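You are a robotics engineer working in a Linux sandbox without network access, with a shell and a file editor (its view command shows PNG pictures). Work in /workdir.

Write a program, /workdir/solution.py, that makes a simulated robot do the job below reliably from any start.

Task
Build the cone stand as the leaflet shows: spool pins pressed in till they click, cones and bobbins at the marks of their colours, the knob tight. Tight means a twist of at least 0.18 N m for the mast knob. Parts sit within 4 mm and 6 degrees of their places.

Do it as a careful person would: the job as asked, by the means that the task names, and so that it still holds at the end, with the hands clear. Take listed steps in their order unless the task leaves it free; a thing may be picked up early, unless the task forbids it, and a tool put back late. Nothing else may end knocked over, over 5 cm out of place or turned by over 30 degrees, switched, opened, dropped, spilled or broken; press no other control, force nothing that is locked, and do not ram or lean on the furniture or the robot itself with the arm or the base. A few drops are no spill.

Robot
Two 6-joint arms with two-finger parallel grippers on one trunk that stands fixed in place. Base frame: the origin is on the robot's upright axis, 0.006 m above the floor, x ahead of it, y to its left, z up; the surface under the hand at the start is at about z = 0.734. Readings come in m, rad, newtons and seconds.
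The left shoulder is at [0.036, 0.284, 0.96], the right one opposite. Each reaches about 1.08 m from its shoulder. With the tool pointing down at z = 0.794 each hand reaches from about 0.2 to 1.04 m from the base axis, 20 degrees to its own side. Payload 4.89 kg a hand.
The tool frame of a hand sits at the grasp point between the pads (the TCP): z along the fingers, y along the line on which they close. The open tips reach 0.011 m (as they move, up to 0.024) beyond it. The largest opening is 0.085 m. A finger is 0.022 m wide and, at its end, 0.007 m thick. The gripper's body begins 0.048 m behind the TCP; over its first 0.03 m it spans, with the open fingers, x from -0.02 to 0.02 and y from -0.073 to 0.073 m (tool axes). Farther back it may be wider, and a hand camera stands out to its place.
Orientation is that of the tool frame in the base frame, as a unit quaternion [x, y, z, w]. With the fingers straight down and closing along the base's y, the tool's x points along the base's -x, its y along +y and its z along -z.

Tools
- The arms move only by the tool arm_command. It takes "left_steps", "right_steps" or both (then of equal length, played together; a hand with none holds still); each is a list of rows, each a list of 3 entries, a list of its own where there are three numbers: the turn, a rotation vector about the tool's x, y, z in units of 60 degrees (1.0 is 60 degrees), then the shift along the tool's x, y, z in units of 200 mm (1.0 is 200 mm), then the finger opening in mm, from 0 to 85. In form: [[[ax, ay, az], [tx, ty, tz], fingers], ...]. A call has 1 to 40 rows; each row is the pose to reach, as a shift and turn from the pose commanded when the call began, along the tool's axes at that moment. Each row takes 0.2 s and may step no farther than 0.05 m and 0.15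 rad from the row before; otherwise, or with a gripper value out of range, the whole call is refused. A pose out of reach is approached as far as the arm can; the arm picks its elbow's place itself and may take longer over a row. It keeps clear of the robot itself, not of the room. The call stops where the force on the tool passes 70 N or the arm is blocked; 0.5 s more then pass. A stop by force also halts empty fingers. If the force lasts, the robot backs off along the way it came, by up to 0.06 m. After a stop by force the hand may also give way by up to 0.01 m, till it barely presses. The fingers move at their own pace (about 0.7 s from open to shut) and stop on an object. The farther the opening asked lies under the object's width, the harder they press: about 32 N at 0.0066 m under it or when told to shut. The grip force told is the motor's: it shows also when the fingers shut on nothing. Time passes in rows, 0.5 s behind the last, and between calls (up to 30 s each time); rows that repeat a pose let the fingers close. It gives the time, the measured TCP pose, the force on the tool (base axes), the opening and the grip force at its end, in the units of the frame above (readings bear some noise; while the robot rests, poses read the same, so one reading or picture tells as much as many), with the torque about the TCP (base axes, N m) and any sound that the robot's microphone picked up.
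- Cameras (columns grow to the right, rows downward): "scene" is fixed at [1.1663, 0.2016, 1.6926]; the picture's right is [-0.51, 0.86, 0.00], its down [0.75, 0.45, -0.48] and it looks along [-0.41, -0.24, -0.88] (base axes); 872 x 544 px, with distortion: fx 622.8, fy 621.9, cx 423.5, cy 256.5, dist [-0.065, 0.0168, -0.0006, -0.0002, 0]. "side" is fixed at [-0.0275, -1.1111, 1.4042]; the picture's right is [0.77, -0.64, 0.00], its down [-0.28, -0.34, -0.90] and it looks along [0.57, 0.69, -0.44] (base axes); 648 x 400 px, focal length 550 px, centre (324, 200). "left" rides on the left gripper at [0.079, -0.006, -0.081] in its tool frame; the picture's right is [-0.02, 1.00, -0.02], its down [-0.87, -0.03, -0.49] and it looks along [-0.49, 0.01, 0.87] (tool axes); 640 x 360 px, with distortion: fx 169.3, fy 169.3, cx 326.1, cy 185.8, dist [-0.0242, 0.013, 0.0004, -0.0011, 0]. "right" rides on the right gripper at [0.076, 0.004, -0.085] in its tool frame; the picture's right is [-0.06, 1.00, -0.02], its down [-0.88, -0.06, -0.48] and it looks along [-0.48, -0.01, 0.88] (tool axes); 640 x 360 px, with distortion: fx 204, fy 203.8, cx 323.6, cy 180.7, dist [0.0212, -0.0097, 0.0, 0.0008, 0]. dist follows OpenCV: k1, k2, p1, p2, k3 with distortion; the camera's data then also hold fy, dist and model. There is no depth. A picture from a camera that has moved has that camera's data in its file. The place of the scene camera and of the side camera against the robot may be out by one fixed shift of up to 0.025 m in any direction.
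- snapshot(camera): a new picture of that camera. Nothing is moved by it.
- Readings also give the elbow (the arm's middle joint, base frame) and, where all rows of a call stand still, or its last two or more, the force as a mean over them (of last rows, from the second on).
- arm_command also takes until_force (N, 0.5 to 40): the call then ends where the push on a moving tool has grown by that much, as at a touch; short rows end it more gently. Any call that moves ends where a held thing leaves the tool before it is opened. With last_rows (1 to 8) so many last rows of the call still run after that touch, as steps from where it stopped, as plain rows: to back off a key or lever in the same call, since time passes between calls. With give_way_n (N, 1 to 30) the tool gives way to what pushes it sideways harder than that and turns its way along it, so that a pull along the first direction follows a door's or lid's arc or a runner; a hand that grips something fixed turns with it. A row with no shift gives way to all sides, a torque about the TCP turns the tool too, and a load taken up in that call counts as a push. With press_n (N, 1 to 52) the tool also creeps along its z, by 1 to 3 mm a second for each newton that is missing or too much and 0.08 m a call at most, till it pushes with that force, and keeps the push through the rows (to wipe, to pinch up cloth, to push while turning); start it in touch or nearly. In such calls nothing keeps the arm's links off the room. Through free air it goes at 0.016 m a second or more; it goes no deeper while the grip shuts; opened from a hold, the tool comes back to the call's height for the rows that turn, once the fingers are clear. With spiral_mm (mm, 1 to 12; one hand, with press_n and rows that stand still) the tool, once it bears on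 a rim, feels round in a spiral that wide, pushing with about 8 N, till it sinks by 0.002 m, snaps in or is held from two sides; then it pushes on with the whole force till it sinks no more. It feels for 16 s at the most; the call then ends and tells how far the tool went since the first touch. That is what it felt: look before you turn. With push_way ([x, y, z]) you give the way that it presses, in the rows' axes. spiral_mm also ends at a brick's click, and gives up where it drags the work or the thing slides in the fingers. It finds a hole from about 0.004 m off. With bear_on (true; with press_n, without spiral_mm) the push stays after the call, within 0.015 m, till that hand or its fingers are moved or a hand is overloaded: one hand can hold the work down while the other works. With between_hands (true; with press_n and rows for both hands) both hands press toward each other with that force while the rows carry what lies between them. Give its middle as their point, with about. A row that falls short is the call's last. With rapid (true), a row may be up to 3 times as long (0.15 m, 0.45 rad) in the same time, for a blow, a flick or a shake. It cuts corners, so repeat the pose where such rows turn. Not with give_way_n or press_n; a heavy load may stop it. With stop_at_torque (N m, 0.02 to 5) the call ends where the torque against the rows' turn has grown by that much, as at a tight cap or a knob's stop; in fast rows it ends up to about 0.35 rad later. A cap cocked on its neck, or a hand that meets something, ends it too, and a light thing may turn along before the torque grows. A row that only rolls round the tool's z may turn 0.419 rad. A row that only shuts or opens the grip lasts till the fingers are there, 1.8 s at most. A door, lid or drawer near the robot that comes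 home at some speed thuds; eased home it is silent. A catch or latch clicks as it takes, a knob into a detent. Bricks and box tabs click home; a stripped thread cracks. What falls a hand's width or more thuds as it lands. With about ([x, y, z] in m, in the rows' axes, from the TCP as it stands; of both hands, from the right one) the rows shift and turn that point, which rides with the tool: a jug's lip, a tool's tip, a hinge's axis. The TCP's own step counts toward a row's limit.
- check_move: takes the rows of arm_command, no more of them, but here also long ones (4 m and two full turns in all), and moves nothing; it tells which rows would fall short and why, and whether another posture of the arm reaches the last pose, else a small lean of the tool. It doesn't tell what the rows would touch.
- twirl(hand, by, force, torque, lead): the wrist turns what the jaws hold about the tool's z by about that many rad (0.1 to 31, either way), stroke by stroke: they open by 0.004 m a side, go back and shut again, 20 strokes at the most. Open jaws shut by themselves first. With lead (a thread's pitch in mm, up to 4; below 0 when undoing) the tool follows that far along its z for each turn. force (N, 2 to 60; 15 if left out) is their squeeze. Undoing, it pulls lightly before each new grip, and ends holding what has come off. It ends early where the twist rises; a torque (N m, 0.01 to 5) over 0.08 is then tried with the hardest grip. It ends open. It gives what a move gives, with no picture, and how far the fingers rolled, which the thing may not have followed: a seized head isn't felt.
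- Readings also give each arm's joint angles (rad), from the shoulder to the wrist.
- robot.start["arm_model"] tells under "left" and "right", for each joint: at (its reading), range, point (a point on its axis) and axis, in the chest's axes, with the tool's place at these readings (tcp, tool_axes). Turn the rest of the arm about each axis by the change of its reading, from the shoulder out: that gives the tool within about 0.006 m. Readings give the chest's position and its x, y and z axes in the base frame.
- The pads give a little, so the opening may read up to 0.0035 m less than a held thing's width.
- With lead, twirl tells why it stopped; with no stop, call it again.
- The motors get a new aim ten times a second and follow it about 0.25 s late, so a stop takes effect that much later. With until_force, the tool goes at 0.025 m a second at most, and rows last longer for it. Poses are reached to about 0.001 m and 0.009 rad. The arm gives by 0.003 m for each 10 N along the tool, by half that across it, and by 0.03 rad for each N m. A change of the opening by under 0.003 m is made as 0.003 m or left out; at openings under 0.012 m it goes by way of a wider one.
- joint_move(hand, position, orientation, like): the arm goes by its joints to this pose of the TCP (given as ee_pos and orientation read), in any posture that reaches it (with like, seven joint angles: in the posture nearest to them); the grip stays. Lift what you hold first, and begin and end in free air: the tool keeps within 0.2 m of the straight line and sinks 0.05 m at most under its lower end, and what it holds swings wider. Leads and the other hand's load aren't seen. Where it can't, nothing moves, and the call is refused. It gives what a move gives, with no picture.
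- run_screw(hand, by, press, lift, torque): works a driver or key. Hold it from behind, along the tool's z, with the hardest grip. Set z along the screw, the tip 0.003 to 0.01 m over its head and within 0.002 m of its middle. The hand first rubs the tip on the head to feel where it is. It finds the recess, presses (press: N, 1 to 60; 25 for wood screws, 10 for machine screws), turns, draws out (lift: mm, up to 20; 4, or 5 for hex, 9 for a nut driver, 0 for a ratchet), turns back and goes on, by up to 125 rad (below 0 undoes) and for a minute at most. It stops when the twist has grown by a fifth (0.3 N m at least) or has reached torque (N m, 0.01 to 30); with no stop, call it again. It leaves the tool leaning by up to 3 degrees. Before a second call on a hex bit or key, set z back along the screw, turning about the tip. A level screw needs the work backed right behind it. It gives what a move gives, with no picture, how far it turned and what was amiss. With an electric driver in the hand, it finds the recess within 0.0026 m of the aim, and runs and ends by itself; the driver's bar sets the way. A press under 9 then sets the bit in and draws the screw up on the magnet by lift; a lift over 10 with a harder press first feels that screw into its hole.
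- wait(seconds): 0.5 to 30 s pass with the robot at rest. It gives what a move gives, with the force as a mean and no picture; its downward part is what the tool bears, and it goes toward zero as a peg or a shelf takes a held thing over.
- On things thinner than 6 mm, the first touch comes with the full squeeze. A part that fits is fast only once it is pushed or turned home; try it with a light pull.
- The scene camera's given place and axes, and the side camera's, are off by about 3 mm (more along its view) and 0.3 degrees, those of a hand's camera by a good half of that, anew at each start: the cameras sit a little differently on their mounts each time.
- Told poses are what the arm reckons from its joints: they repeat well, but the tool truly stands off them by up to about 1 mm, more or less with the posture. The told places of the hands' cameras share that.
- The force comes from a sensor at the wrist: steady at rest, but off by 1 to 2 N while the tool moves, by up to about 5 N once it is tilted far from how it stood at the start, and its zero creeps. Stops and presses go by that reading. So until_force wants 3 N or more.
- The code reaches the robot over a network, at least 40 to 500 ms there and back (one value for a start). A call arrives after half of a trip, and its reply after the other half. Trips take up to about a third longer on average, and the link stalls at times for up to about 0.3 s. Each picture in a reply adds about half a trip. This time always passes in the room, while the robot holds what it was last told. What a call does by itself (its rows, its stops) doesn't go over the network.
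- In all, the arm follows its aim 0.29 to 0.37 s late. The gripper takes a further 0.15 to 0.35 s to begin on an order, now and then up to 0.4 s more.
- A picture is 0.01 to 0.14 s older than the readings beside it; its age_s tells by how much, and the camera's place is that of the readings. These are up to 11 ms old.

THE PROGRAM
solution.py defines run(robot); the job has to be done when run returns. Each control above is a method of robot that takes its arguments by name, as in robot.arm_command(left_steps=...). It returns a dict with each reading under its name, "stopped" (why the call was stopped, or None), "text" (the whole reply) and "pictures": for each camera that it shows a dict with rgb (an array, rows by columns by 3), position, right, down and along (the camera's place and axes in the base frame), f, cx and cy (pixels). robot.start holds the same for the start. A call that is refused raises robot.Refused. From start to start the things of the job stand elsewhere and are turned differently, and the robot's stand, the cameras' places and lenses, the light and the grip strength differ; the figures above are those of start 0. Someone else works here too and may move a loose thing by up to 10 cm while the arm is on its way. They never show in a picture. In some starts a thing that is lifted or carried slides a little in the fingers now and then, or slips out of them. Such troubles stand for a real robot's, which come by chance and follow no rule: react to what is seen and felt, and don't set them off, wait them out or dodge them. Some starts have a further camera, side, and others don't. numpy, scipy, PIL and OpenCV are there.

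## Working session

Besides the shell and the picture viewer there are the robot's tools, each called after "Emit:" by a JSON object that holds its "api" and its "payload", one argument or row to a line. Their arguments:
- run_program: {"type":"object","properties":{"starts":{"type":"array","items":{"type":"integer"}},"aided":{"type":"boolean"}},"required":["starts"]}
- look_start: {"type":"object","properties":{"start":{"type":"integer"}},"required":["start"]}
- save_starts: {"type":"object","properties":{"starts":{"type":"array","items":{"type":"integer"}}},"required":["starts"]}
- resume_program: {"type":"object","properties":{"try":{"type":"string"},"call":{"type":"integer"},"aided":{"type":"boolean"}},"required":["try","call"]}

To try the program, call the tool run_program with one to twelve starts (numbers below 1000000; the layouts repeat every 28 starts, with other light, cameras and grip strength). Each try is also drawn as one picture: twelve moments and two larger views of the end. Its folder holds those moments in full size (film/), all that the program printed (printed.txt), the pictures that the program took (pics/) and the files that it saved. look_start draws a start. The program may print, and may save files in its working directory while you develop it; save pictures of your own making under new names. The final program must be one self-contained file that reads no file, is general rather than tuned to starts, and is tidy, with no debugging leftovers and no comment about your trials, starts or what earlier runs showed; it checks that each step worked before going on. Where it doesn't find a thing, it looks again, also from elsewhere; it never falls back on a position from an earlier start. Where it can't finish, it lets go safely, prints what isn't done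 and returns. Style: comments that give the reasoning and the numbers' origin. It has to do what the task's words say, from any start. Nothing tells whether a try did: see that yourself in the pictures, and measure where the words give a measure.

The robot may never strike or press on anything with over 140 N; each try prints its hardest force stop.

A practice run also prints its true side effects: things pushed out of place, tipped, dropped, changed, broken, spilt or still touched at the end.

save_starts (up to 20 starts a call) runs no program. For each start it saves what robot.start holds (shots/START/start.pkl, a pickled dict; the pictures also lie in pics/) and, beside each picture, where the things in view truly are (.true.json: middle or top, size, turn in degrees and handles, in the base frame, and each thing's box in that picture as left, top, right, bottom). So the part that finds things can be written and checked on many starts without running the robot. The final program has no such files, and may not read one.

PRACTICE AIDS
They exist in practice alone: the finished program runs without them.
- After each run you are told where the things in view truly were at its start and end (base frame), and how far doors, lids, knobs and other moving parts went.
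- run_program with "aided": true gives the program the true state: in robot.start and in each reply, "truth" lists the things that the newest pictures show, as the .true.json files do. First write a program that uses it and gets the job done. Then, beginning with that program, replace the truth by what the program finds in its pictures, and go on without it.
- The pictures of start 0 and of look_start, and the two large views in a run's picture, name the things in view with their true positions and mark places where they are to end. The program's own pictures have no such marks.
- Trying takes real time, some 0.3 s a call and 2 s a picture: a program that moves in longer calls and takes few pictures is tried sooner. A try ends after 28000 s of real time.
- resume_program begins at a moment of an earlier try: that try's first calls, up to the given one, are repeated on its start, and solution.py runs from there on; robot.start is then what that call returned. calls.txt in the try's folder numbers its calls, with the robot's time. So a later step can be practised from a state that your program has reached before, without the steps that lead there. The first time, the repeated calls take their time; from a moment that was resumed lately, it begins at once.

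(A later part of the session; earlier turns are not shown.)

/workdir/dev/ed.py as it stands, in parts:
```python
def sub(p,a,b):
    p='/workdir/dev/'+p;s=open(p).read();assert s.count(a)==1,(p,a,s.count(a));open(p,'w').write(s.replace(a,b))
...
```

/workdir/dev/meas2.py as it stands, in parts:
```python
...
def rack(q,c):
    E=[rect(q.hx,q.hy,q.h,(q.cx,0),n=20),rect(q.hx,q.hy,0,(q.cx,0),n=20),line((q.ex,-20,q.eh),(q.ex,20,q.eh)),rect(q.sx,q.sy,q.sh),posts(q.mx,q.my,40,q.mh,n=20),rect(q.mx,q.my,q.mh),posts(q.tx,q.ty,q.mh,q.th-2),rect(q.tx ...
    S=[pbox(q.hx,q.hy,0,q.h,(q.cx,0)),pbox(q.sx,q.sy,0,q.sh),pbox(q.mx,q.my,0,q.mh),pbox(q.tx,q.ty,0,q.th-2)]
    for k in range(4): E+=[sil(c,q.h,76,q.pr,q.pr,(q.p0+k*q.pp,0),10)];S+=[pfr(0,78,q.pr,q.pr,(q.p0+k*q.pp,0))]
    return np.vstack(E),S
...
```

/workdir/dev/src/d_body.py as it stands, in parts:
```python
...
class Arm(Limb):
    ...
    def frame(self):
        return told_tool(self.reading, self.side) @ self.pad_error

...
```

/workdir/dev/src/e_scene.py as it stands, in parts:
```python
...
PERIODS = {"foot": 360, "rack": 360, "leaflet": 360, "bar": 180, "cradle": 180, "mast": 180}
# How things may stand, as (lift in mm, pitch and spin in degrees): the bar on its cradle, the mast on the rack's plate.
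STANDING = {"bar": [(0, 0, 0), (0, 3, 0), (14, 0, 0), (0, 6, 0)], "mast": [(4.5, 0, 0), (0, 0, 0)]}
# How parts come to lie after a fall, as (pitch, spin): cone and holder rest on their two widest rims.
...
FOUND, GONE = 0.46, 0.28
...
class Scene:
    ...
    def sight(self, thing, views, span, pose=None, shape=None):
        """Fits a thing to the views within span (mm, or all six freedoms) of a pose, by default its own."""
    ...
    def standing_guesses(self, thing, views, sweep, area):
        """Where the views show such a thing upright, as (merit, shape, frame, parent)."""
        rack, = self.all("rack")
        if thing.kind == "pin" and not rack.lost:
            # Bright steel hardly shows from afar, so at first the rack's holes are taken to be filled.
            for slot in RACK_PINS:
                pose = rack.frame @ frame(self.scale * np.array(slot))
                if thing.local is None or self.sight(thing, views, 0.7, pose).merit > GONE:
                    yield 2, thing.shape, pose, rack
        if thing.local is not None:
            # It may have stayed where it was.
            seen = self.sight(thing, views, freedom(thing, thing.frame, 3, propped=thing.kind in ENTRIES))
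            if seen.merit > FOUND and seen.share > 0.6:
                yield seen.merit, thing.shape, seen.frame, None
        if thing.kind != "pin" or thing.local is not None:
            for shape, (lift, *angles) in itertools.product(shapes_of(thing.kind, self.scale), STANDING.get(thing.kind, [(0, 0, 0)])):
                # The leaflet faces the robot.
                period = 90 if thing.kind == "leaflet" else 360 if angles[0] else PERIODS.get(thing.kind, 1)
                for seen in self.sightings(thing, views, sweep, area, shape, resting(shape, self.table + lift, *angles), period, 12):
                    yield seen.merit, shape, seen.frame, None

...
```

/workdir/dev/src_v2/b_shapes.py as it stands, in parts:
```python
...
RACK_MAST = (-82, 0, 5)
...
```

```bash
cd /workdir; sed -n 331,640p dev/src/g_job.py; cat dev/wrap.py; cat dev/ed.py
```

```text
        for thing in self.scene.things:
            if thing.lost and thing.local is not None:
                raise Setback(f"the {thing} is not where it was")

    # ------------------------------------------------------------ picking and placing

    def grasp(self, move):
        """Looks at the part from just above it, lowers the fingers round it by feel and shuts them."""
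        arm, part, grip, planned = move.arm, move.part, move.grip, move.part.frame
        rise = headroom(part.shape, planned, move.pose, grip)
        arm.opening = min(arm.opening, grip.opening)
        self.travel(arm, raised(move.pose, rise))
        arm.fingers(grip.opening)
        view = self.glance(arm)
        # A pin is best placed by its rack.
        anchor = part.parent or part
        seen = self.scene.sight(anchor, [view], 1.2)
        anchor.lost |= seen.merit < GONE and seen.share > 0.3 and anchor.alarms < 2
        self.insist_on_known()
        if seen.merit > FOUND and seen.share > 0.3:
            anchor.frame = seen.frame
        pose = arm.unwound(tool_pose(part.frame @ inv(planned) @ tool_frame(move.pose)))
        if arm.feel([raised(pose, rise - HOVER + 8)], pose, 7, 6):
            short = arm.pose[2] - pose[2]
            if short > 2.5:
                part.lost = True
                arm.lift(rise - short)
                raise Setback(f"the fingers met something {short:.0f} mm short of the {part}")
            # A touch of the tips on the table in the last bit is no harm; they are eased off it.
            arm.feel([], raised(arm.pose, 0.8), 7, 1)
        arm.fingers(0)
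        # The pads give, so the opening reads up to 3.5 mm under a held thing's width.
        if abs(arm.width - grip.width) > 4:
            width, part.lost = arm.width, True
            arm.fingers(grip.opening)
            arm.lift(rise)
            raise Setback(f"the fingers shut to {width:.0f} mm on the {part}, not to {grip.width:.0f}")
        return pose, rise

    def pick(self, move):
        arm = move.arm
        pose, rise = self.grasp(move)
        # The pads centre and square the part; along them it stays where it was.
        off = frame(apply(inv(arm.frame), pose[:3]) * (1, 0, 1), (0, arm.pose[4] - pose[4], 0))
        move.part.attach(arm, arm.frame @ off @ inv(move.grip.frame))
        arm.held, arm.grip = move.part, move.grip
        arm.lift(rise)

    def check_grip(self, arm, view):
        """Sees whether the held part has sagged in the fingers.

        One picture can't tell a slide downward from one along the pads, so the likelier one is
        taken. Only the bar is long enough to show a swing. A bright pin shows too little; see sound_pin.
        """
        part = arm.held
        pivot = view.tool @ frame(pad_middle(arm.width))

        def sagged(values, _=None):
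            return frame(-values[0] * UP) @ pivot @ frame((0, values[1], 0), (0, values[2], 0)) @ inv(pivot) @ part.frame

        still, loose = (fit(part.shape, sagged, spread, [view], self.scene.blockers(part), play=0.05)
                        for spread in ((0.3, 0.3, 1e-4), (5, 0.3, 0.08 if part.kind == "bar" else 1e-4)))
        if part.kind != "pin" and loose.score > max(still.score + 0.15, GONE) and loose.values[0] > -2:
            part.frame = sagged(loose.values)

    def place(self, arm, seat):
        part, scene = arm.held, self.scene
        holding = self.planner.holding_pose(arm, seat)
        if holding is None:
            raise Jam(f"the {part} cannot be brought to its place as it is held")
        turned = inv(seat.frame()) @ tool_frame(holding) @ part.local
        turn = min(symmetries(part.shape, part.kind), key=lambda each: norm((each - turned)[:3, :3]))
        entry = apply(inv(turn), (0, 0, 0))
        shift = np.zeros(3)

        def aim(rise):
            goal = seat.frame(rise) @ turn @ inv(part.local)
            return shifted(arm.unwound(tool_pose(goal, apply(part.local, entry))), shift)

        self.travel(arm, aim(seat.depth + HOVER))
        view = self.glance(arm)
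        self.check_grip(arm, view)
        self.insist_on_known()
        # The arm stands up to 1 mm off its told pose; a good view of the foot from here shows by how much.
        seen = scene.sight(scene.foot, [view], 0.4)
        if seat.base and seen.merit > FOUND and seen.share > 0.4:
            shift = (seen.frame @ inv(scene.foot.frame) @ seat.frame() - seat.frame())[:3, 3]
        pinning = seat.base and part.kind == "pin"
        if pinning:
            self.sound_pin(arm, aim(seat.depth))
        arm.clicked = False
        self.thread_in(arm, seat, aim)
        if pinning and not arm.clicked:
            # Harder than this, a pin only slides through the pads.
            arm.press(aim(0)[2], 24)
        arm.held = None
        seat.fill(part)
        if pinning and arm.clicked:
            seat.clinch()
        arm.fingers(arm.grip.opening)
        arm.lift(headroom(part.shape, part.frame, arm.pose, arm.grip))
        if seat.base:
            self.confirm(seat, self.glance(arm))

    @staticmethod
    def sound_pin(arm, rim):
        """Feels how far a pin has slid in the fingers, by setting it on the boss's top 10 mm beside the hole.

        Its catch is only 11 mm under the rim, so a pin that has sagged would be taken to have missed the hole.
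        """
        beside = shifted(rim, 10 * unit((arm.shoulder - rim[:3]) * (1, 1, 0)))
        if not arm.feel([raised(beside, HOVER - 6)], raised(beside, -14), 5, 1.5):
            arm.lift(14 + HOVER)
            raise Jam("the pin does not meet its boss")
        arm.held.frame = frame((rim[2] - arm.pose[2]) * UP) @ arm.held.frame
        arm.lift(6)

    @staticmethod
    def thread_in(arm, seat, aim):
        """Lowers the held part into its seat by feel; where it stops short, it hops a little aside and tries again."""
        part, home = arm.held, aim(0)
        # Short rows keep a touch light, as the arm runs on for 0.3 s after it.
        pace = max((seat.depth + 16) / 28, 1.2)
        ahead, across = circle(1, 0, count=4)[:2] @ frame(turn=home[3] * UP)[:3, :3].T
        level, centre, dodge, pattern = np.inf, np.zeros(3), np.zeros(3), []
        stops = [aim(seat.depth + 6)]
        while arm.feel(stops, shifted(aim(-10), dodge), 5, pace):
            gap = arm.pose[2] - home[2]
            if gap < seat.threaded:
                return
            if gap < level - 4:
                # The first rim, or a lower one, as the bar meets first the mast's stud and then its tenon.
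                level, centre, pattern = gap, dodge, list(search_pattern(ENTRIES[part.kind][2]))
            if not (pattern and seat.base):
                break
            stops = [shifted(aim(level + 3), dodge)]
            dodge = centre + pattern.pop(0) @ (ahead, across)
            stops.append(shifted(aim(level + 3), dodge))
        gap = arm.pose[2] - home[2]
        arm.lift(seat.depth + HOVER - gap)
        raise Jam(f"the {part} does not get home; it ends {gap:.0f} mm above its seat")

    def press_pin(self, seat):
        """Presses a pin that rests on its catch from above, with the tips of the shut fingers."""
        top = apply(seat.frame(), seat.part.shape.height * UP)
        arm, home = thumb_pose(Relief(self.scene, [seat.part]), self.arms, top)
        self.travel(arm, raised(home, seat.proud + HOVER))
        arm.fingers(0)
        arm.clicked = False
        if arm.feel([], raised(home, -2), 5, 1.5):
            arm.press(home[2], 40)
        arm.lift(home[2] + seat.proud + HOVER - arm.pose[2])
        if not arm.clicked:
            raise seat.lose("does not click")
        seat.clinch()

    def confirm(self, seat, view):
        """Checks in a picture that a part is in its seat, and gives its height above home.

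        The bright pins and mast show too little from above; the click and the feel tell for them.
        """
        seen = self.scene.sight(seat.part, [view], (0.4, 0.4, 3, 0.01, 0.005, 0.005))
        if seat.kind not in POSTS and not (seen.merit > GONE and seat.holds(seen.frame)):
            raise seat.lose("is not to be seen in its seat")
        return (seen.frame - seat.frame())[2, 3]

    def set_down(self, arm):
        """Puts the held part on a free spot of the table."""
        for spot in self.planner.free_spots(arm.held, arm.pose):
            if self.planner.holding_pose(arm, spot) is not None:
                return self.place(arm, spot)
        raise Setback(f"there is no room to set the {arm.held} down")

    # ------------------------------------------------------------ the leaflet's steps

    def seats_for(self, kind):
        scene = self.scene

        def seat(base, offset, colour=None):
            return Seat(kind, base, frame(scene.scale * np.array(offset)), scene.scale, colour)

        pins, masts = ([each.part for each in scene.seats if each.kind == post] for post in POSTS)
        if kind == "bobbin":
            return [seat(scene.foot, (*at, PLATE_TOP), colour) for at, colour in zip(PEGS, self.marks[kind])]
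        if kind == "pin":
            return [seat(scene.foot, (*at, PLATE_TOP)) for at in BOSSES]
        if kind == "holder":
            return [seat(pin, (0, 0, BOSS_TOP - PLATE_TOP)) for pin in pins]
        if kind == "cone":
            return [seat(pin, (0, 0, BOSS_TOP + 4 - PLATE_TOP), colour) for pin, colour in zip(pins, self.marks[kind])]
        if kind == "mast":
            return [seat(scene.foot, (*SOCKET, PLATE_TOP))]
        return [seat(masts[0], (0, 0, MAST_SHOULDER + 12 * (kind == "knob")))]

    def advance(self):
        """Brings one part to its seat, or nearer to it. True once no seat is empty."""
        self.find_lost()
        for seat, part in itertools.product(self.scene.seats, self.scene.loose()):
            # What has fallen into its seat stays there.
            if not seat.part and seat.takes(part) and seat.holds(part.frame):
                seat.fill(part)
        for seat in self.scene.seats:
            if seat.kind == "pin" and seat.part and seat.proud:
                self.press_pin(seat)
        empty = [seat for seat in self.scene.seats if not seat.part]
        if not empty:
            return True
        if not any(arm.held for arm in self.arms):
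            self.move = self.planner.choose(empty)
            self.jams = 0
            self.pick(self.move)
        try:
            self.place(self.move.arm, self.move.seat)
        except Jam:
            # After a second jam the part is taken anew, as it may sit otherwise than is believed.
            self.jams += 1
            if self.jams > 1:
                self.set_down(self.move.arm)
            raise
        return False

    def draw_foot_near(self):
        """Slides the foot by its socket where the mast would otherwise stand out of reach."""
        self.find_lost()
        move = None if self.foot_drawn else self.planner.foot_move()
        if move:
            arm, foot = move.arm, move.part
            pose, rise = self.grasp(move)
            goal = tool_pose(move.seat.frame() @ inv(foot.frame) @ tool_frame(pose))
            goal[3] = pose[3] + wrap(goal[3] - pose[3])
            foot.frame, foot.lost, self.foot_drawn = move.seat.frame(), True, True
            arm.move(np.linspace(pose, goal, 20))
            arm.fingers(move.grip.opening)
            arm.lift(rise)
        return True

    def tighten(self):
        """Screws the knob down; True if it is felt to be tight and seen to be down on the bar."""
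        scene, seat = self.scene, self.scene.seats[-1]
        relief = Relief(scene, [each.part for each in scene.seats[-3:]])
        # The pads stay 2.5 mm higher than on the table, so that they never rub on the bar.
        arm, grip, stroke = knob_stroke(relief, self.arms, grips_of("knob", scene.scale), seat.frame(2.5))
        middle = stroke[len(stroke) // 2]
        self.travel(arm, raised(middle, 20 + HOVER))
        arm.fingers(grip.opening)
        self.confirm(seat, self.glance(arm))
        self.insist_on_known()
        blocked = arm.feel([raised(middle, 25)], middle, 7, 5)
        tight = not blocked and Twister(arm, grip, stroke, seat.frame()[:3, 3]).run_down()
        arm.lift(20 + HOVER)
        seat.part.frame = seat.frame(0 if tight else seat.proud / 2)
        if self.confirm(seat, self.glance(arm)) > 3 or not tight:
            raise Setback("the knob does not get tight")
        seat.clinch()
        return True

    @staticmethod
    def keep_at(step, tries):
        """Repeats a step till it is done; after a setback the next try begins with a new look."""
        reason = "the step does not come to an end"
        for _ in range(tries):
            try:
                if step():
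                    return
            except Setback as setback:
                reason = str(setback)
                print("Setback:", reason)
        raise Setback(reason)

    def build(self):
        self.keep_at(self.survey, 3)
        for kind in ENTRIES:
            # The foot is drawn near while it is light, and once the holders are out of its way.
            if kind == "cone":
                self.keep_at(self.draw_foot_near, 3)
            seats = self.seats_for(kind)
            self.scene.seats += seats
            self.keep_at(self.advance, 8 + 3 * len(seats))
        self.keep_at(lambda: self.advance() and self.tighten(), 5)

    def withdraw(self):
        """Sets down whatever is still held and takes both hands away from the table."""
        for arm in self.arms:
            if arm.held:
                self.set_down(arm)
        self.travel(self.arms[0], self.arms[0].rest)
        return True

    def undone(self):
        seats = {seat.part: seat for seat in self.scene.seats}
        parts = [thing for thing in self.scene.things if thing.kind in ENTRIES]
        if not parts:
            return ["no part placed"]
        return [f"{part} not {'driven home' if part in seats else 'placed'}"
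                for part in parts if part not in seats or seats[part].proud]


def run(robot):
    builder = Builder(robot)
    for stage in (builder.build, lambda: builder.keep_at(builder.withdraw, 3)):
        try:
            stage()
        except Setback as setback:
            print("Stopped:", setback)
    print("Not done: " + ", ".join(builder.undone()) if builder.undone() else "The cone stand is built.")


# ======== development wrapper (not part of the final program)
import pickle, time, os, traceback, resource
np.set_printoptions(precision=2, suppress=True, linewidth=200)
_LOG = None; _N = [0]; _REC = []; _T = [0.0]; _TRUTH = [[]]
def _log(*a):
    if _LOG: print('[%d %.0fs]' % (_N[0], _T[0]), *a, file=_LOG, flush=True)
class _Robot:
    def __init__(s, r): s.r = r; s.start = r.start; s.Refused = r.Refused
    def __getattr__(s, name):
        def call(**kw):
            _N[0] += 1; o = getattr(s.r, name)(**kw); _T[0] = o.get('time_s', _T[0]); _TRUTH[0] = o.get('truth') or _TRUTH[0]
            _REC.append((_N[0], name, kw, {**o, 'pictures': {c: {k: v for k, v in p.items() if k != 'rgb'} for c, p in o['pictures'].items()}}))
            opt = {k: v for k, v in kw.items() if 'steps' not in k}
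            if name != 'snapshot' and (opt or o['stopped'] or o.get('heard')):
                sd = 'left' if 'left_steps' in kw else 'right'
                _log('  cmd', opt, (o['stopped'] or '-')[-110:][:45], o.get('heard') or '', 'z', o[sd + '_ee_pos'][2], 'F', o[sd + '_force'], 'Tz', o[sd + '_torque'][2], 'w', o[sd + '_gripper_width'])
            return o
        return call
_NAMES = dict(foot='foot', bar='bar', pin='pin', holder='holder', cone='thread cone', mast='mast', bobbin='bobbin', knob='knob')
def _terr(t, pose=None):
    m = apply(t.frame if pose is None else pose, t.shape.height / 2 * UP)
    d = [(m - 1e3 * np.array(u['centre']), u['tilt']) for u in _TRUTH[0] if _NAMES.get(t.kind, '?') in u['name']]
    if not d: return ''
    e, tl = min(d, key=lambda e: norm(e[0])); return 'ERR %s tilt %s' % (e.round(1), tl)
def _hook(cls, name, after=None, before=None):
    f = getattr(cls, name)
    def g(*a, **k):
        c = before(*a, **k) if before else None
        r = f(*a, **k)
        if after: after(r, c, *a, **k)
        return r
    setattr(cls, name, staticmethod(g) if isinstance(vars(cls).get(name), staticmethod) else g)
_fit = fit; _FITS = []
def fit(*a, **k):
    m = _fit(*a, **k); _FITS.append(m); del _FITS[:-6]; return m
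_SEEN = []
def _ms(m): return '%s s%.2f sh%.2f' % (m.values, m.score, m.share)
_hook(Scene, 'sight', lambda r, c, s, t, *a, **k: _SEEN.append((t, r, None if t.local is None else r.frame[:3, 3] - t.frame[:3, 3])))
def _clear(*a, **k): _SEEN.clear()
_hook(Scene, 'refresh', lambda r, c, s, v: _log('  refresh', *['%s %d/%d/%.1f' % (t.kind[:3], 100 * x.merit, 100 * x.share, norm(d)) for t, x, d in _SEEN if x.share > .2], 'foot', _terr(s.foot), *['MISSED %s' % t for t in s.things if t.lost and t.local is not None]), _clear)
def _all(r, c, s, *a, **k): _log('things', *['%s %s;' % (t, 'LOST' if t.lost else _terr(t)[4:] or t.frame[:3, 3].round()) for t in s.things if c is None or t in c], 'cpu %.0f' % time.process_time())
_hook(Scene, 'find_lost', _all, lambda s, *a, **k: [t for t in s.things if t.lost])
def _cal(r, c, s, arms, v):
    _log('CAL table %.1f scale %.4f' % (s.table, s.scale), *[(a.camera_error[:3, 3], 1e3 * Rotation.from_matrix(a.camera_error[:3, :3]).as_rotvec(), a.pad_error[:3, 3]) for a in arms]); _all(r, None, s)
_hook(Scene, 'calibrate', _cal)
def _state(b):
    T = b.scene.things; ix = lambda t: T.index(t) if t in T else None
    return dict(scene={k: v for k, v in vars(b.scene).items() if k not in ('things', 'foot', 'seats', 'first_views')},
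        b={k: v for k, v in vars(b).items() if k not in ('arms', 'scene', 'planner', 'move')}, ground=b.planner.ground,
        things=[{**vars(t), 'parent': ix(t.parent), 'shape': shapes_of(t.kind, b.scene.scale).index(t.shape)} for t in T],
        seats=[{**vars(s), 'base': ix(s.base), 'part': ix(s.part)} for s in b.scene.seats],
        arms=[dict(pad_error=a.pad_error, camera_error=a.camera_error, opening=a.opening, reading={**a.reading, 'pictures': {}}) for a in b.arms])
def _restore(b, d):
    vars(b.scene).update(d['scene']); vars(b).update(d['b']); T = b.scene.things = [Thing.__new__(Thing) for _ in d['things']]; b.scene.foot = T[0]; g = lambda i: None if i is None else T[i]
    for t, e in zip(T, d['things']): vars(t).update({'alarms': 0, 'airborne': False, **e}, parent=g(e['parent']), shape=shapes_of(e['kind'], b.scene.scale)[e['shape']])
    b.scene.seats = [Seat.__new__(Seat) for _ in d['seats']]
    for s, e in zip(b.scene.seats, d['seats']): vars(s).update(e, base=g(e['base']), part=g(e['part']))
    for a, e in zip(b.arms, d['arms']): vars(a).update(e)
    b.planner = Planner.__new__(Planner); vars(b.planner).update(scene=b.scene, arms=b.arms, ground=d.get('ground'))
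_STATES = {}
_B = [None]
_hook(Builder, '__init__', lambda r, c, b, *a: _B.__setitem__(0, b))
def _keep(*a, **k):
    if not any(arm.held for arm in _B[0].arms): _STATES[_N[0]] = copy.deepcopy(_state(_B[0]))
def _mv(m, *a):
    if m: _log('MOVE %s %s cost %.1f yaw %.0f lean %.0f grip %s -> %s %s cpu %.0f' % (m.arm.side, m.part, m.cost, m.pose[3] / DEG, m.pose[4] / DEG, m.grip.frame[:3, 3].round(), m.seat.base, m.seat.frame()[:3, 3].round(), time.process_time()))
_hook(Planner, 'choose', _mv, _keep)
_hook(Planner, 'foot_move', _mv, _keep)
_hook(Builder, 'tighten', lambda r, *a: _log('TIGHT', r), _keep)
_hook(Builder, 'pick', lambda r, c, b, m: _log('  picked w %.1f of %.1f merit %.2f' % (m.arm.width, m.grip.width, _SEEN[-1][1].merit), _terr(m.part, _SEEN[-1][1].frame)))
_hook(Builder, 'check_grip', lambda r, c, b, a, v: _log('  grip', *map(_ms, _FITS[-2:]), _terr(a.held)))
_hook(Builder, 'thread_in', lambda r, c, a, s, aim: _log('  THREAD %s calls %d gap %.1f' % (s.kind, _N[0] - c, a.pose[2] - aim(0)[2])), lambda *a: _N[0])
_hook(Builder, 'sound_pin', lambda r, c, a, rim: _log('  SOUND', (a.held.local - c)[:3, 3]), lambda a, rim: a.held.local.copy())
_hook(Builder, 'press_pin', lambda r, c, b, s: _log('  THUMB ok'), lambda b, s: _log('  THUMB', _terr(s.part)))
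_TW = []
_hook(Twister, 'gauge', lambda r, c, t: _log('GAUGE', t.arm.side, t.stroke[0], t.stroke[-1], t.idle(np.linspace(t.first, t.last, 6))))
_hook(Twister, 'twist', lambda r, c, t: _TW.append(('o' if t.arm.opening else '') + '%d' % round(100 * r)))
_hook(Twister, 'turn', lambda r, c, t: _TW.append('(%.1f)|' % (t.first - t.arm.pose[3])))
_hook(Twister, 'run_down', lambda r, c, t: (_log('TWISTS', *_TW), _TW.clear()))
_hook(Builder, 'confirm', lambda r, c, b, s, v: _log('  confirm', s.part, *['m%.2f sh%.2f %s t%.1f' % (x.merit, x.share, d, tilt(x.frame) / DEG) for t, x, d in _SEEN], _terr(s.part)), _clear)
_init = Setback.__init__
Setback.__init__ = lambda s, *a: (_init(s, *a), _log('SETBACK', *a))[0]
_run = run
def run(robot):
    global _LOG
    _LOG = open('log.txt', 'w'); t0 = time.time(); _log(os.getcwd(), os.cpu_count(), os.path.exists('/workdir/dev'))
    try: _run(_Robot(robot))
    except Exception: print(traceback.format_exc()[-900:]); _log(traceback.format_exc())
    finally:
        _log('END cpu %.0f real %.0f rss %d' % (time.process_time(), time.time() - t0, resource.getrusage(0).ru_maxrss / 1e3))
        pickle.dump(dict(start=robot.start, rec=_REC, states=_STATES), open('rec.pkl', 'wb'))
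def sub(p,a,b):
    p='/workdir/dev/'+p;s=open(p).read();assert s.count(a)==1,(p,a,s.count(a));open(p,'w').write(s.replace(a,b))
def between(p,a,b,new):
    p='/workdir/dev/'+p;s=open(p).read();i=s.index(a);j=s.index(b,i) if b else len(s);open(p,'w').write(s[:i]+new+s[j:])
A,B,C,D,E,F,G=['src/'+n+'.py' for n in 'a_head b_shapes c_vision d_body e_scene f_plan g_job'.split()]
```

```bash
cd /workdir; cat dev/lib.py dev/mksurvey.py dev/x_thumb.py dev/sm dev/lg; cat dev/crops.py dev/pics.py; ls runs; ls /tmp/sv | wc -l; df -h /workdir /tmp | head
```

```text
import sys,glob,pickle,time
sys.path.insert(0,'/workdir/dev')
for _f in sorted(glob.glob('/workdir/dev/src/*.py')): exec(compile(open(_f).read(),_f,'exec'))
from mont import mont
np.set_printoptions(precision=2,suppress=True,linewidth=170)
def rawview(p,side=None):
    C=np.eye(4);C[:3,:3]=Rotation.from_matrix(np.array([p['right'],p['down'],p['along']]).T).as_matrix();C[:3,3]=np.array(p['position'])*1e3
    return View(p,C,side)
def overlay(v,items,size=None,gamma=.7,pad=12,blockers=()):
    U=[Trace(sh,lambda x,vv:T,np.zeros(1),v,blockers).pixels for sh,T in items]
    im=(255*(v.rgb[:,:,::-1]/255)**gamma).astype(np.uint8);A=np.vstack(U) if U else np.zeros((0,2))
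    if size and len(A): lo=A.min(0)-pad;hi=A.max(0)+pad;k=min(np.array(size)/(hi-lo));lo=(lo+hi)/2-np.array(size)/2/k
    else: lo=np.zeros(2);k=size[0]/v.size[0] if size else 1;size=size or tuple(v.size)
    im=cv2.warpAffine(im,np.array([[k,0,-k*lo[0]],[0,k,-k*lo[1]]]),tuple(int(a) for a in size),flags=cv2.INTER_CUBIC)
    for u in (A-lo)*k:
        x,y=int(round(u[0])),int(round(u[1]))
        if k>1.5: cv2.circle(im,(x,y),1,(0,255,255),-1)
        elif 0<=x<size[0] and 0<=y<size[1]: im[y,x]=(0,0,255)
    return im
def old(s,tags=('survey',)):
    P=pickle.load(open(f'/workdir/runs/006_start{s}/pics.pkl','rb'));V=[];T=[]
    for tag,cam,p,o,tr in P:
        if tag in tags and cam!='scene':
            V.append(View(p,told_camera(p),cam,[x.moved(told_tool(o,cam)) for x in finger_solids(o[cam+'_gripper_width']*1e3)]))
        if tag=='survey':
            for t in tr:
                if not any(u['name']==t['name'] and norm(np.array(u['centre'])-t['centre'])<.003 for u in T): T.append(t)
    return V,T
NAMES=dict(foot='foot',bar='bar',pin='pin',holder='holder',cone='thread cone',mast='mast',bobbin='bobbin')
def terr(t,T):
    d=[norm(t.middle[:2]-1e3*np.array(u['centre'][:2])) for u in T if NAMES.get(t.kind,'?') in u['name']]
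    return min(d) if d else -1
def report(S,V,T):
    out=[]
    for t in S.things:
        if t.lost: out.append(f'{t}:LOST');continue
        b=S.blockers(t);sc=fit(t.shape,lambda x,v:nudged(t.frame,x),(.01,.01),V,b,0).score if len(t.shape.lines) else 0
        out.append('%s %d/%d:%.0f'%(t.kind[:3],sc*100,100*likeness(t.shape,t.frame,t.colour,V,b),terr(t,T)))
    return ' '.join(out).replace('/100','').replace(':-1','')
import os,re
class Done(BaseException): pass
class Replay:
    """Plays back a recorded try."""
    class Refused(Exception): pass
    def __init__(s,d):
        s.d=d=glob.glob(f'/workdir/runs/{d}')[0];R=pickle.load(open(d+'/rec.pkl','rb'));s.start=R['start'];s.rec=R['rec'];s.states=R['states'];s.i=0
        files=[f for f in sorted(glob.glob(d+'/pics/*.png'),key=lambda f:int(os.path.basename(f).split('_')[0])) if not os.path.basename(f).startswith('000')]
        s.files=dict(zip([r[0] for r in s.rec if r[1]=='snapshot'],files))
    def reply(s,i):
        n,name,kw,o=s.rec[i]
        if name=='snapshot':
            o={**o,'pictures':{c:{**p,'rgb':cv2.imread(s.files[n])[:,:,::-1].copy()} for c,p in o['pictures'].items()}}
        return o
    def __getattr__(s,name):
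        def call(**kw):
            if s.i>=len(s.rec): raise Done()
            if name=='snapshot':
                while s.i<len(s.rec) and s.rec[s.i][1]!=name: s.i+=1
                if s.i>=len(s.rec): raise Done()
            elif s.rec[s.i][1]=='snapshot':
                j=s.i
                while s.rec[j][1]=='snapshot': j-=1
                return s.reply(j)
            s.i+=1;return s.reply(s.i-1)
        return call
_w=open('/workdir/dev/wrap.py').read();exec(_w[_w.index('def _state'):_w.index('_STATES = {}')])
def state_at(r,n,after=False):
    """Builder restored from the state saved just before (or after) call n."""
    ks=sorted(r.states);k=min([k for k in ks if k>=n] or ks[-1:]) if after else max([k for k in ks if k<=n] or ks[:1])
    B=Builder(r);_restore(B,copy.deepcopy(r.states[k]));return B
def view_at(r,B,n):
    i=[x[0] for x in r.rec].index(n);side=r.rec[i][2]['camera'];arm=[a for a in B.arms if a.side==side][0]
    arm.reading=[x[3] for x in r.rec[:i] if x[1]!='snapshot'][-1];r.i=i;return arm.look()
def grid(ims,c,out='/workdir/v/m.png'):
    ims=list(ims)
    while len(ims)%c: ims.append(0*ims[0])
    cv2.imwrite(out,np.vstack([np.hstack(ims[i:i+c]) for i in range(0,len(ims),c)]))
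def first_truth(r,upto=30):
    T=[]
    for n,name,kw,o in r.rec[:upto]:
        for t in o.get('truth') or []:
            if not any(u['name']==t['name'] and norm(np.array(u['centre'])-t['centre'])<.003 for u in T): T.append(t)
    return T
# replays the survey of recorded tries up to the calibration; saves views and scene to /tmp/sv/
exec(open('/workdir/dev/lib.py').read())
from multiprocessing import Pool
os.makedirs('/tmp/sv',exist_ok=True)
def go(d):
    d=os.path.basename(d);r=Replay(d);B=Builder(r);S=B.scene
    ns=[x[0] for x in r.rec if x[1]=='snapshot'];first=min(r.states) if r.states else 999
    ns=[n for n in ns if n<=first];V=[view_at(r,B,n) for n in ns]
    wide=V[:12];close=[v for v in V[12:] if v.tool[2,3]<1010 or abs(v.tool[2,2])<.99][-10:]
    S.find_foot(wide);S.take_stock(TALL_THINGS,wide)
    err=''
    try: S.calibrate(B.arms,wide+close)
    except Setback as e: err=str(e)
    ag=[(t.agreement().mean(),t.share) for v in wide+close for t in [Trace(S.foot.shape,lambda x,_:S.foot.frame,np.zeros(1),v,S.blockers(S.foot))] if t.share>.5]
    S.take_stock(LOW_THINGS,wide);T=first_truth(r)
    for v in wide+close:
        for k in ('smooth','grain','tint','clear_of_hand'): v.__dict__.pop(k,None)
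    pickle.dump((S,wide,close,T),open(f'/tmp/sv/{d}.pkl','wb'))
    return '%s n%d %s minag %.2f cpu %.0f %s'%(d,len(close),err,min(ag)[0],time.process_time(),' '.join('%s:%s'%(t,'LOST' if t.lost else '%.0f'%terr(t,T)) for t in S.things if t.lost or (terr(t,T)>2.5 and t.kind!='pin')))
if __name__=='__main__':
    ds=[d for g in sys.argv[1:] for d in sorted(glob.glob('/workdir/runs/'+g)) if os.path.exists(d+'/rec.pkl')]
    with Pool(4,maxtasksperchild=1) as p:
        for x in p.imap(go,ds): print(x,flush=True)

_press = Arm.press; _PN = [0]
def _p(s, height, force):
    _PN[0] += force == 24
    if force == 24 and _PN[0] % 2: return s.feel([], raised(s.pose, height - s.pose[2] - 1), 6, 1)
    return _press(s, height, force)
Arm.press = _p
#!/bin/bash
# sm RUNNO -> summary of each try of a run
for d in /workdir/runs/$1_*; do b=$(basename $d); echo "== $b"; /workdir/dev/lg $b | grep -e SETBACK -e Traceback -e Error -e END -e TIGHT -e TWISTS -e THUMB -e thud -e crack -e 'THREAD.*calls [3-9]' -e 'THREAD.*calls [0-9][0-9]' -e '-> None' | cut -c1-150; done
#!/bin/bash
# lg run  -> compact log
cat /workdir/runs/$1/log.txt | sed "s/ as at a touch//; s/until_force/uf/; s/stop_at_torque/sat/; s/l changed by as much as was asked; the comman/TOUCH/"
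# crops.py RUN x,y,z halfsize_mm calls...  -> appends to montage list (use + between groups)
exec(open('/workdir/dev/lib.py').read())
ims=[]
for grp in ' '.join(sys.argv[1:]).split('+'):
    a=grp.split();r=Replay(a[0]);p=np.array(eval(a[1]),float)
    for n in map(int,a[3:]):
        B=state_at(r,n);v=view_at(r,B,n);u=v.project(p);h=int(max(norm(v.project(p+float(a[2])*v.camera[:3,0])-u),8))
        im=cv2.warpAffine(v.rgb[:,:,::-1].copy(),np.array([[120/h,0,120-u[0]*120/h],[0,120/h,120-u[1]*120/h]]),(240,240),flags=cv2.INTER_CUBIC)
        im=(255*(im/255)**.75).astype(np.uint8);cv2.putText(im,str(n),(3,14),0,.5,(0,255,255));ims.append(im)
grid(ims,min(len(ims),5))
# pics.py run crop call...   montage of the program's pictures
exec(open('/workdir/dev/lib.py').read())
r=Replay(sys.argv[1]);k=float(sys.argv[2]);ims=[]
for n in sys.argv[3:]:
    n=min(r.files,key=lambda m:abs(m-int(n)));im=cv2.imread(r.files[n]);im=(255*(im/255)**.7).astype(np.uint8)
    if k>1:
        w,h=int(320/k),int(320/k);im=cv2.resize(im[max(150-h//2,0):max(150-h//2,0)+h,320-w//2:320+w//2],(320,320),interpolation=cv2.INTER_CUBIC)
    cv2.putText(im,str(n),(3,14),0,.5,(0,255,255));ims.append(im)
c=min(len(ims),4 if k>1 else 2)
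while len(ims)%c: ims.append(0*ims[0])
cv2.imwrite('/workdir/v/m.png',np.vstack([np.hstack(ims[i:i+c]) for i in range(0,len(ims),c)]))
003_start0
004_start16
005_start0
006_start33
006_start39
006_start46
006_start52
006_start53
006_start54
007_start28
007_start33
007_start39
008_start28
008_start33
009_start1001
009_start20002
009_start300003
009_start4004
009_start55555
009_start666
009_start7007
009_start88
010_start31
010_start47
010_start52
010_start56
011_start57
011_start58
011_start59
011_start60
011_start61
011_start62
011_start63
011_start64
012_start57
012_start58
012_start59
012_start63
013_start65
013_start66
013_start67
013_start68
013_start69
013_start70
013_start71
013_start72
14
Filesystem      Size  Used Avail Use% Mounted on
/dev/vda        252G  3.0G   79G   4% /
/dev/vda        252G  3.0G   79G   4% /
```

View /workdir/start0/pics/000_scene.png

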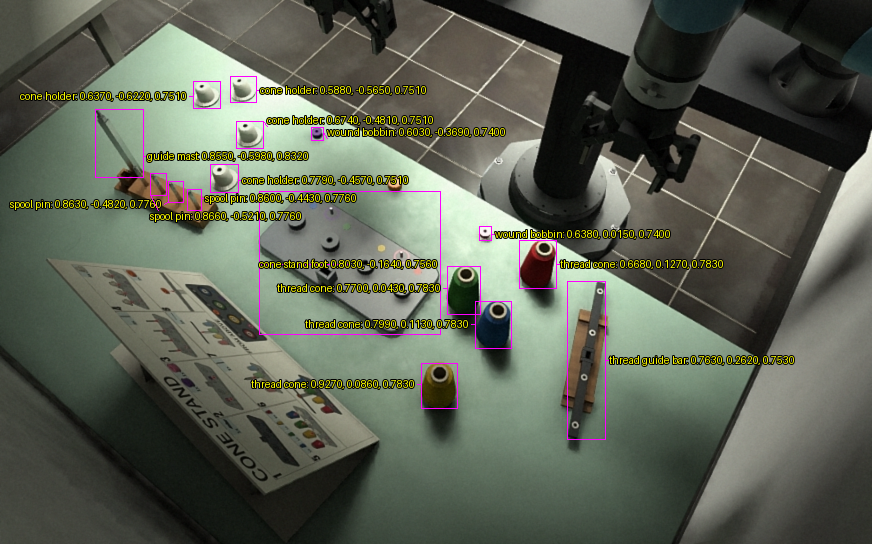

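```bash
cd /workdir; ls /tmp/sv; ls shots | tr '\n' ' '; nproc; free -g
```

```text
008_start28.pkl
008_start33.pkl
010_start31.pkl
010_start47.pkl
010_start52.pkl
010_start56.pkl
011_start57.pkl
011_start58.pkl
011_start59.pkl
011_start60.pkl
011_start61.pkl
011_start62.pkl
011_start63.pkl
011_start64.pkl
0 1 10 11 12 13 14 15 16 17 18 19 2 20 21 22 23 24 25 26 27 3 4 5 6 7 8 9 2
               total        used        free      shared  buff/cache   available
Mem:               3           0           3           0           0           3
Swap:              0           0           0
```

```bash
cd /workdir; export OMP_NUM_THREADS=1; cp -r dev/src dev/src_v3; cat > /tmp/e1.py <<'EOF'
exec(open('/workdir/dev/ed.py').read())
sub(E,'''STANDING = {"bar": [(0, 0, 0), (0, 3, 0), (14, 0, 0), (0, 6, 0)], "mast": [(4.5, 0, 0), (0, 0, 0)]}''',
'''STANDING = {"bar": [(0, 0, 0), (0, 3, 0), (14, 0, 0), (0, 6, 0)], "mast": [(4, 0, spin) for spin in range(0, 180, 30)]}''')
sub(E,'''        if thing.local is not None:
            # It may have stayed where it was.
''','''        if thing.kind == "mast" and not rack.lost:
            # The mast's edges are faint too. Mostly it stands in the rack's socket, else beside it.
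            pose = rack.frame @ frame(self.scale * np.array(RACK_MAST))
            seen = self.sight(thing, views, 0.7, pose)
            if seen.merit > GONE:
                yield seen.merit + 0.2, thing.shape, pose, rack
        if thing.local is not None:
            # It may have stayed where it was.
''')
sub(E,'''                period = 90 if thing.kind == "leaflet" else 360 if angles[0] else PERIODS.get(thing.kind, 1)
''','''                period = 360 if angles[0] else {**PERIODS, "leaflet": 90, "mast": 1}.get(thing.kind, 1)
''')
EOF
python /tmp/e1.py; (time python dev/mksurvey.py '013_*' '009_*') 2>&1 | tail -22
```

```text
013_start65 n10  minag 0.50 cpu 102 
013_start66 n10  minag 0.47 cpu 98 
013_start67 n10  minag 0.44 cpu 99 
013_start68 n10  minag 0.52 cpu 99 
013_start69 n10  minag 0.49 cpu 106 
013_start70 n10  minag 0.52 cpu 105 
013_start71 n10  minag 0.56 cpu 102 
013_start72 n10  minag 0.51 cpu 103 

real	6m55.657s
user	13m28.990s
sys	0m7.060s
```

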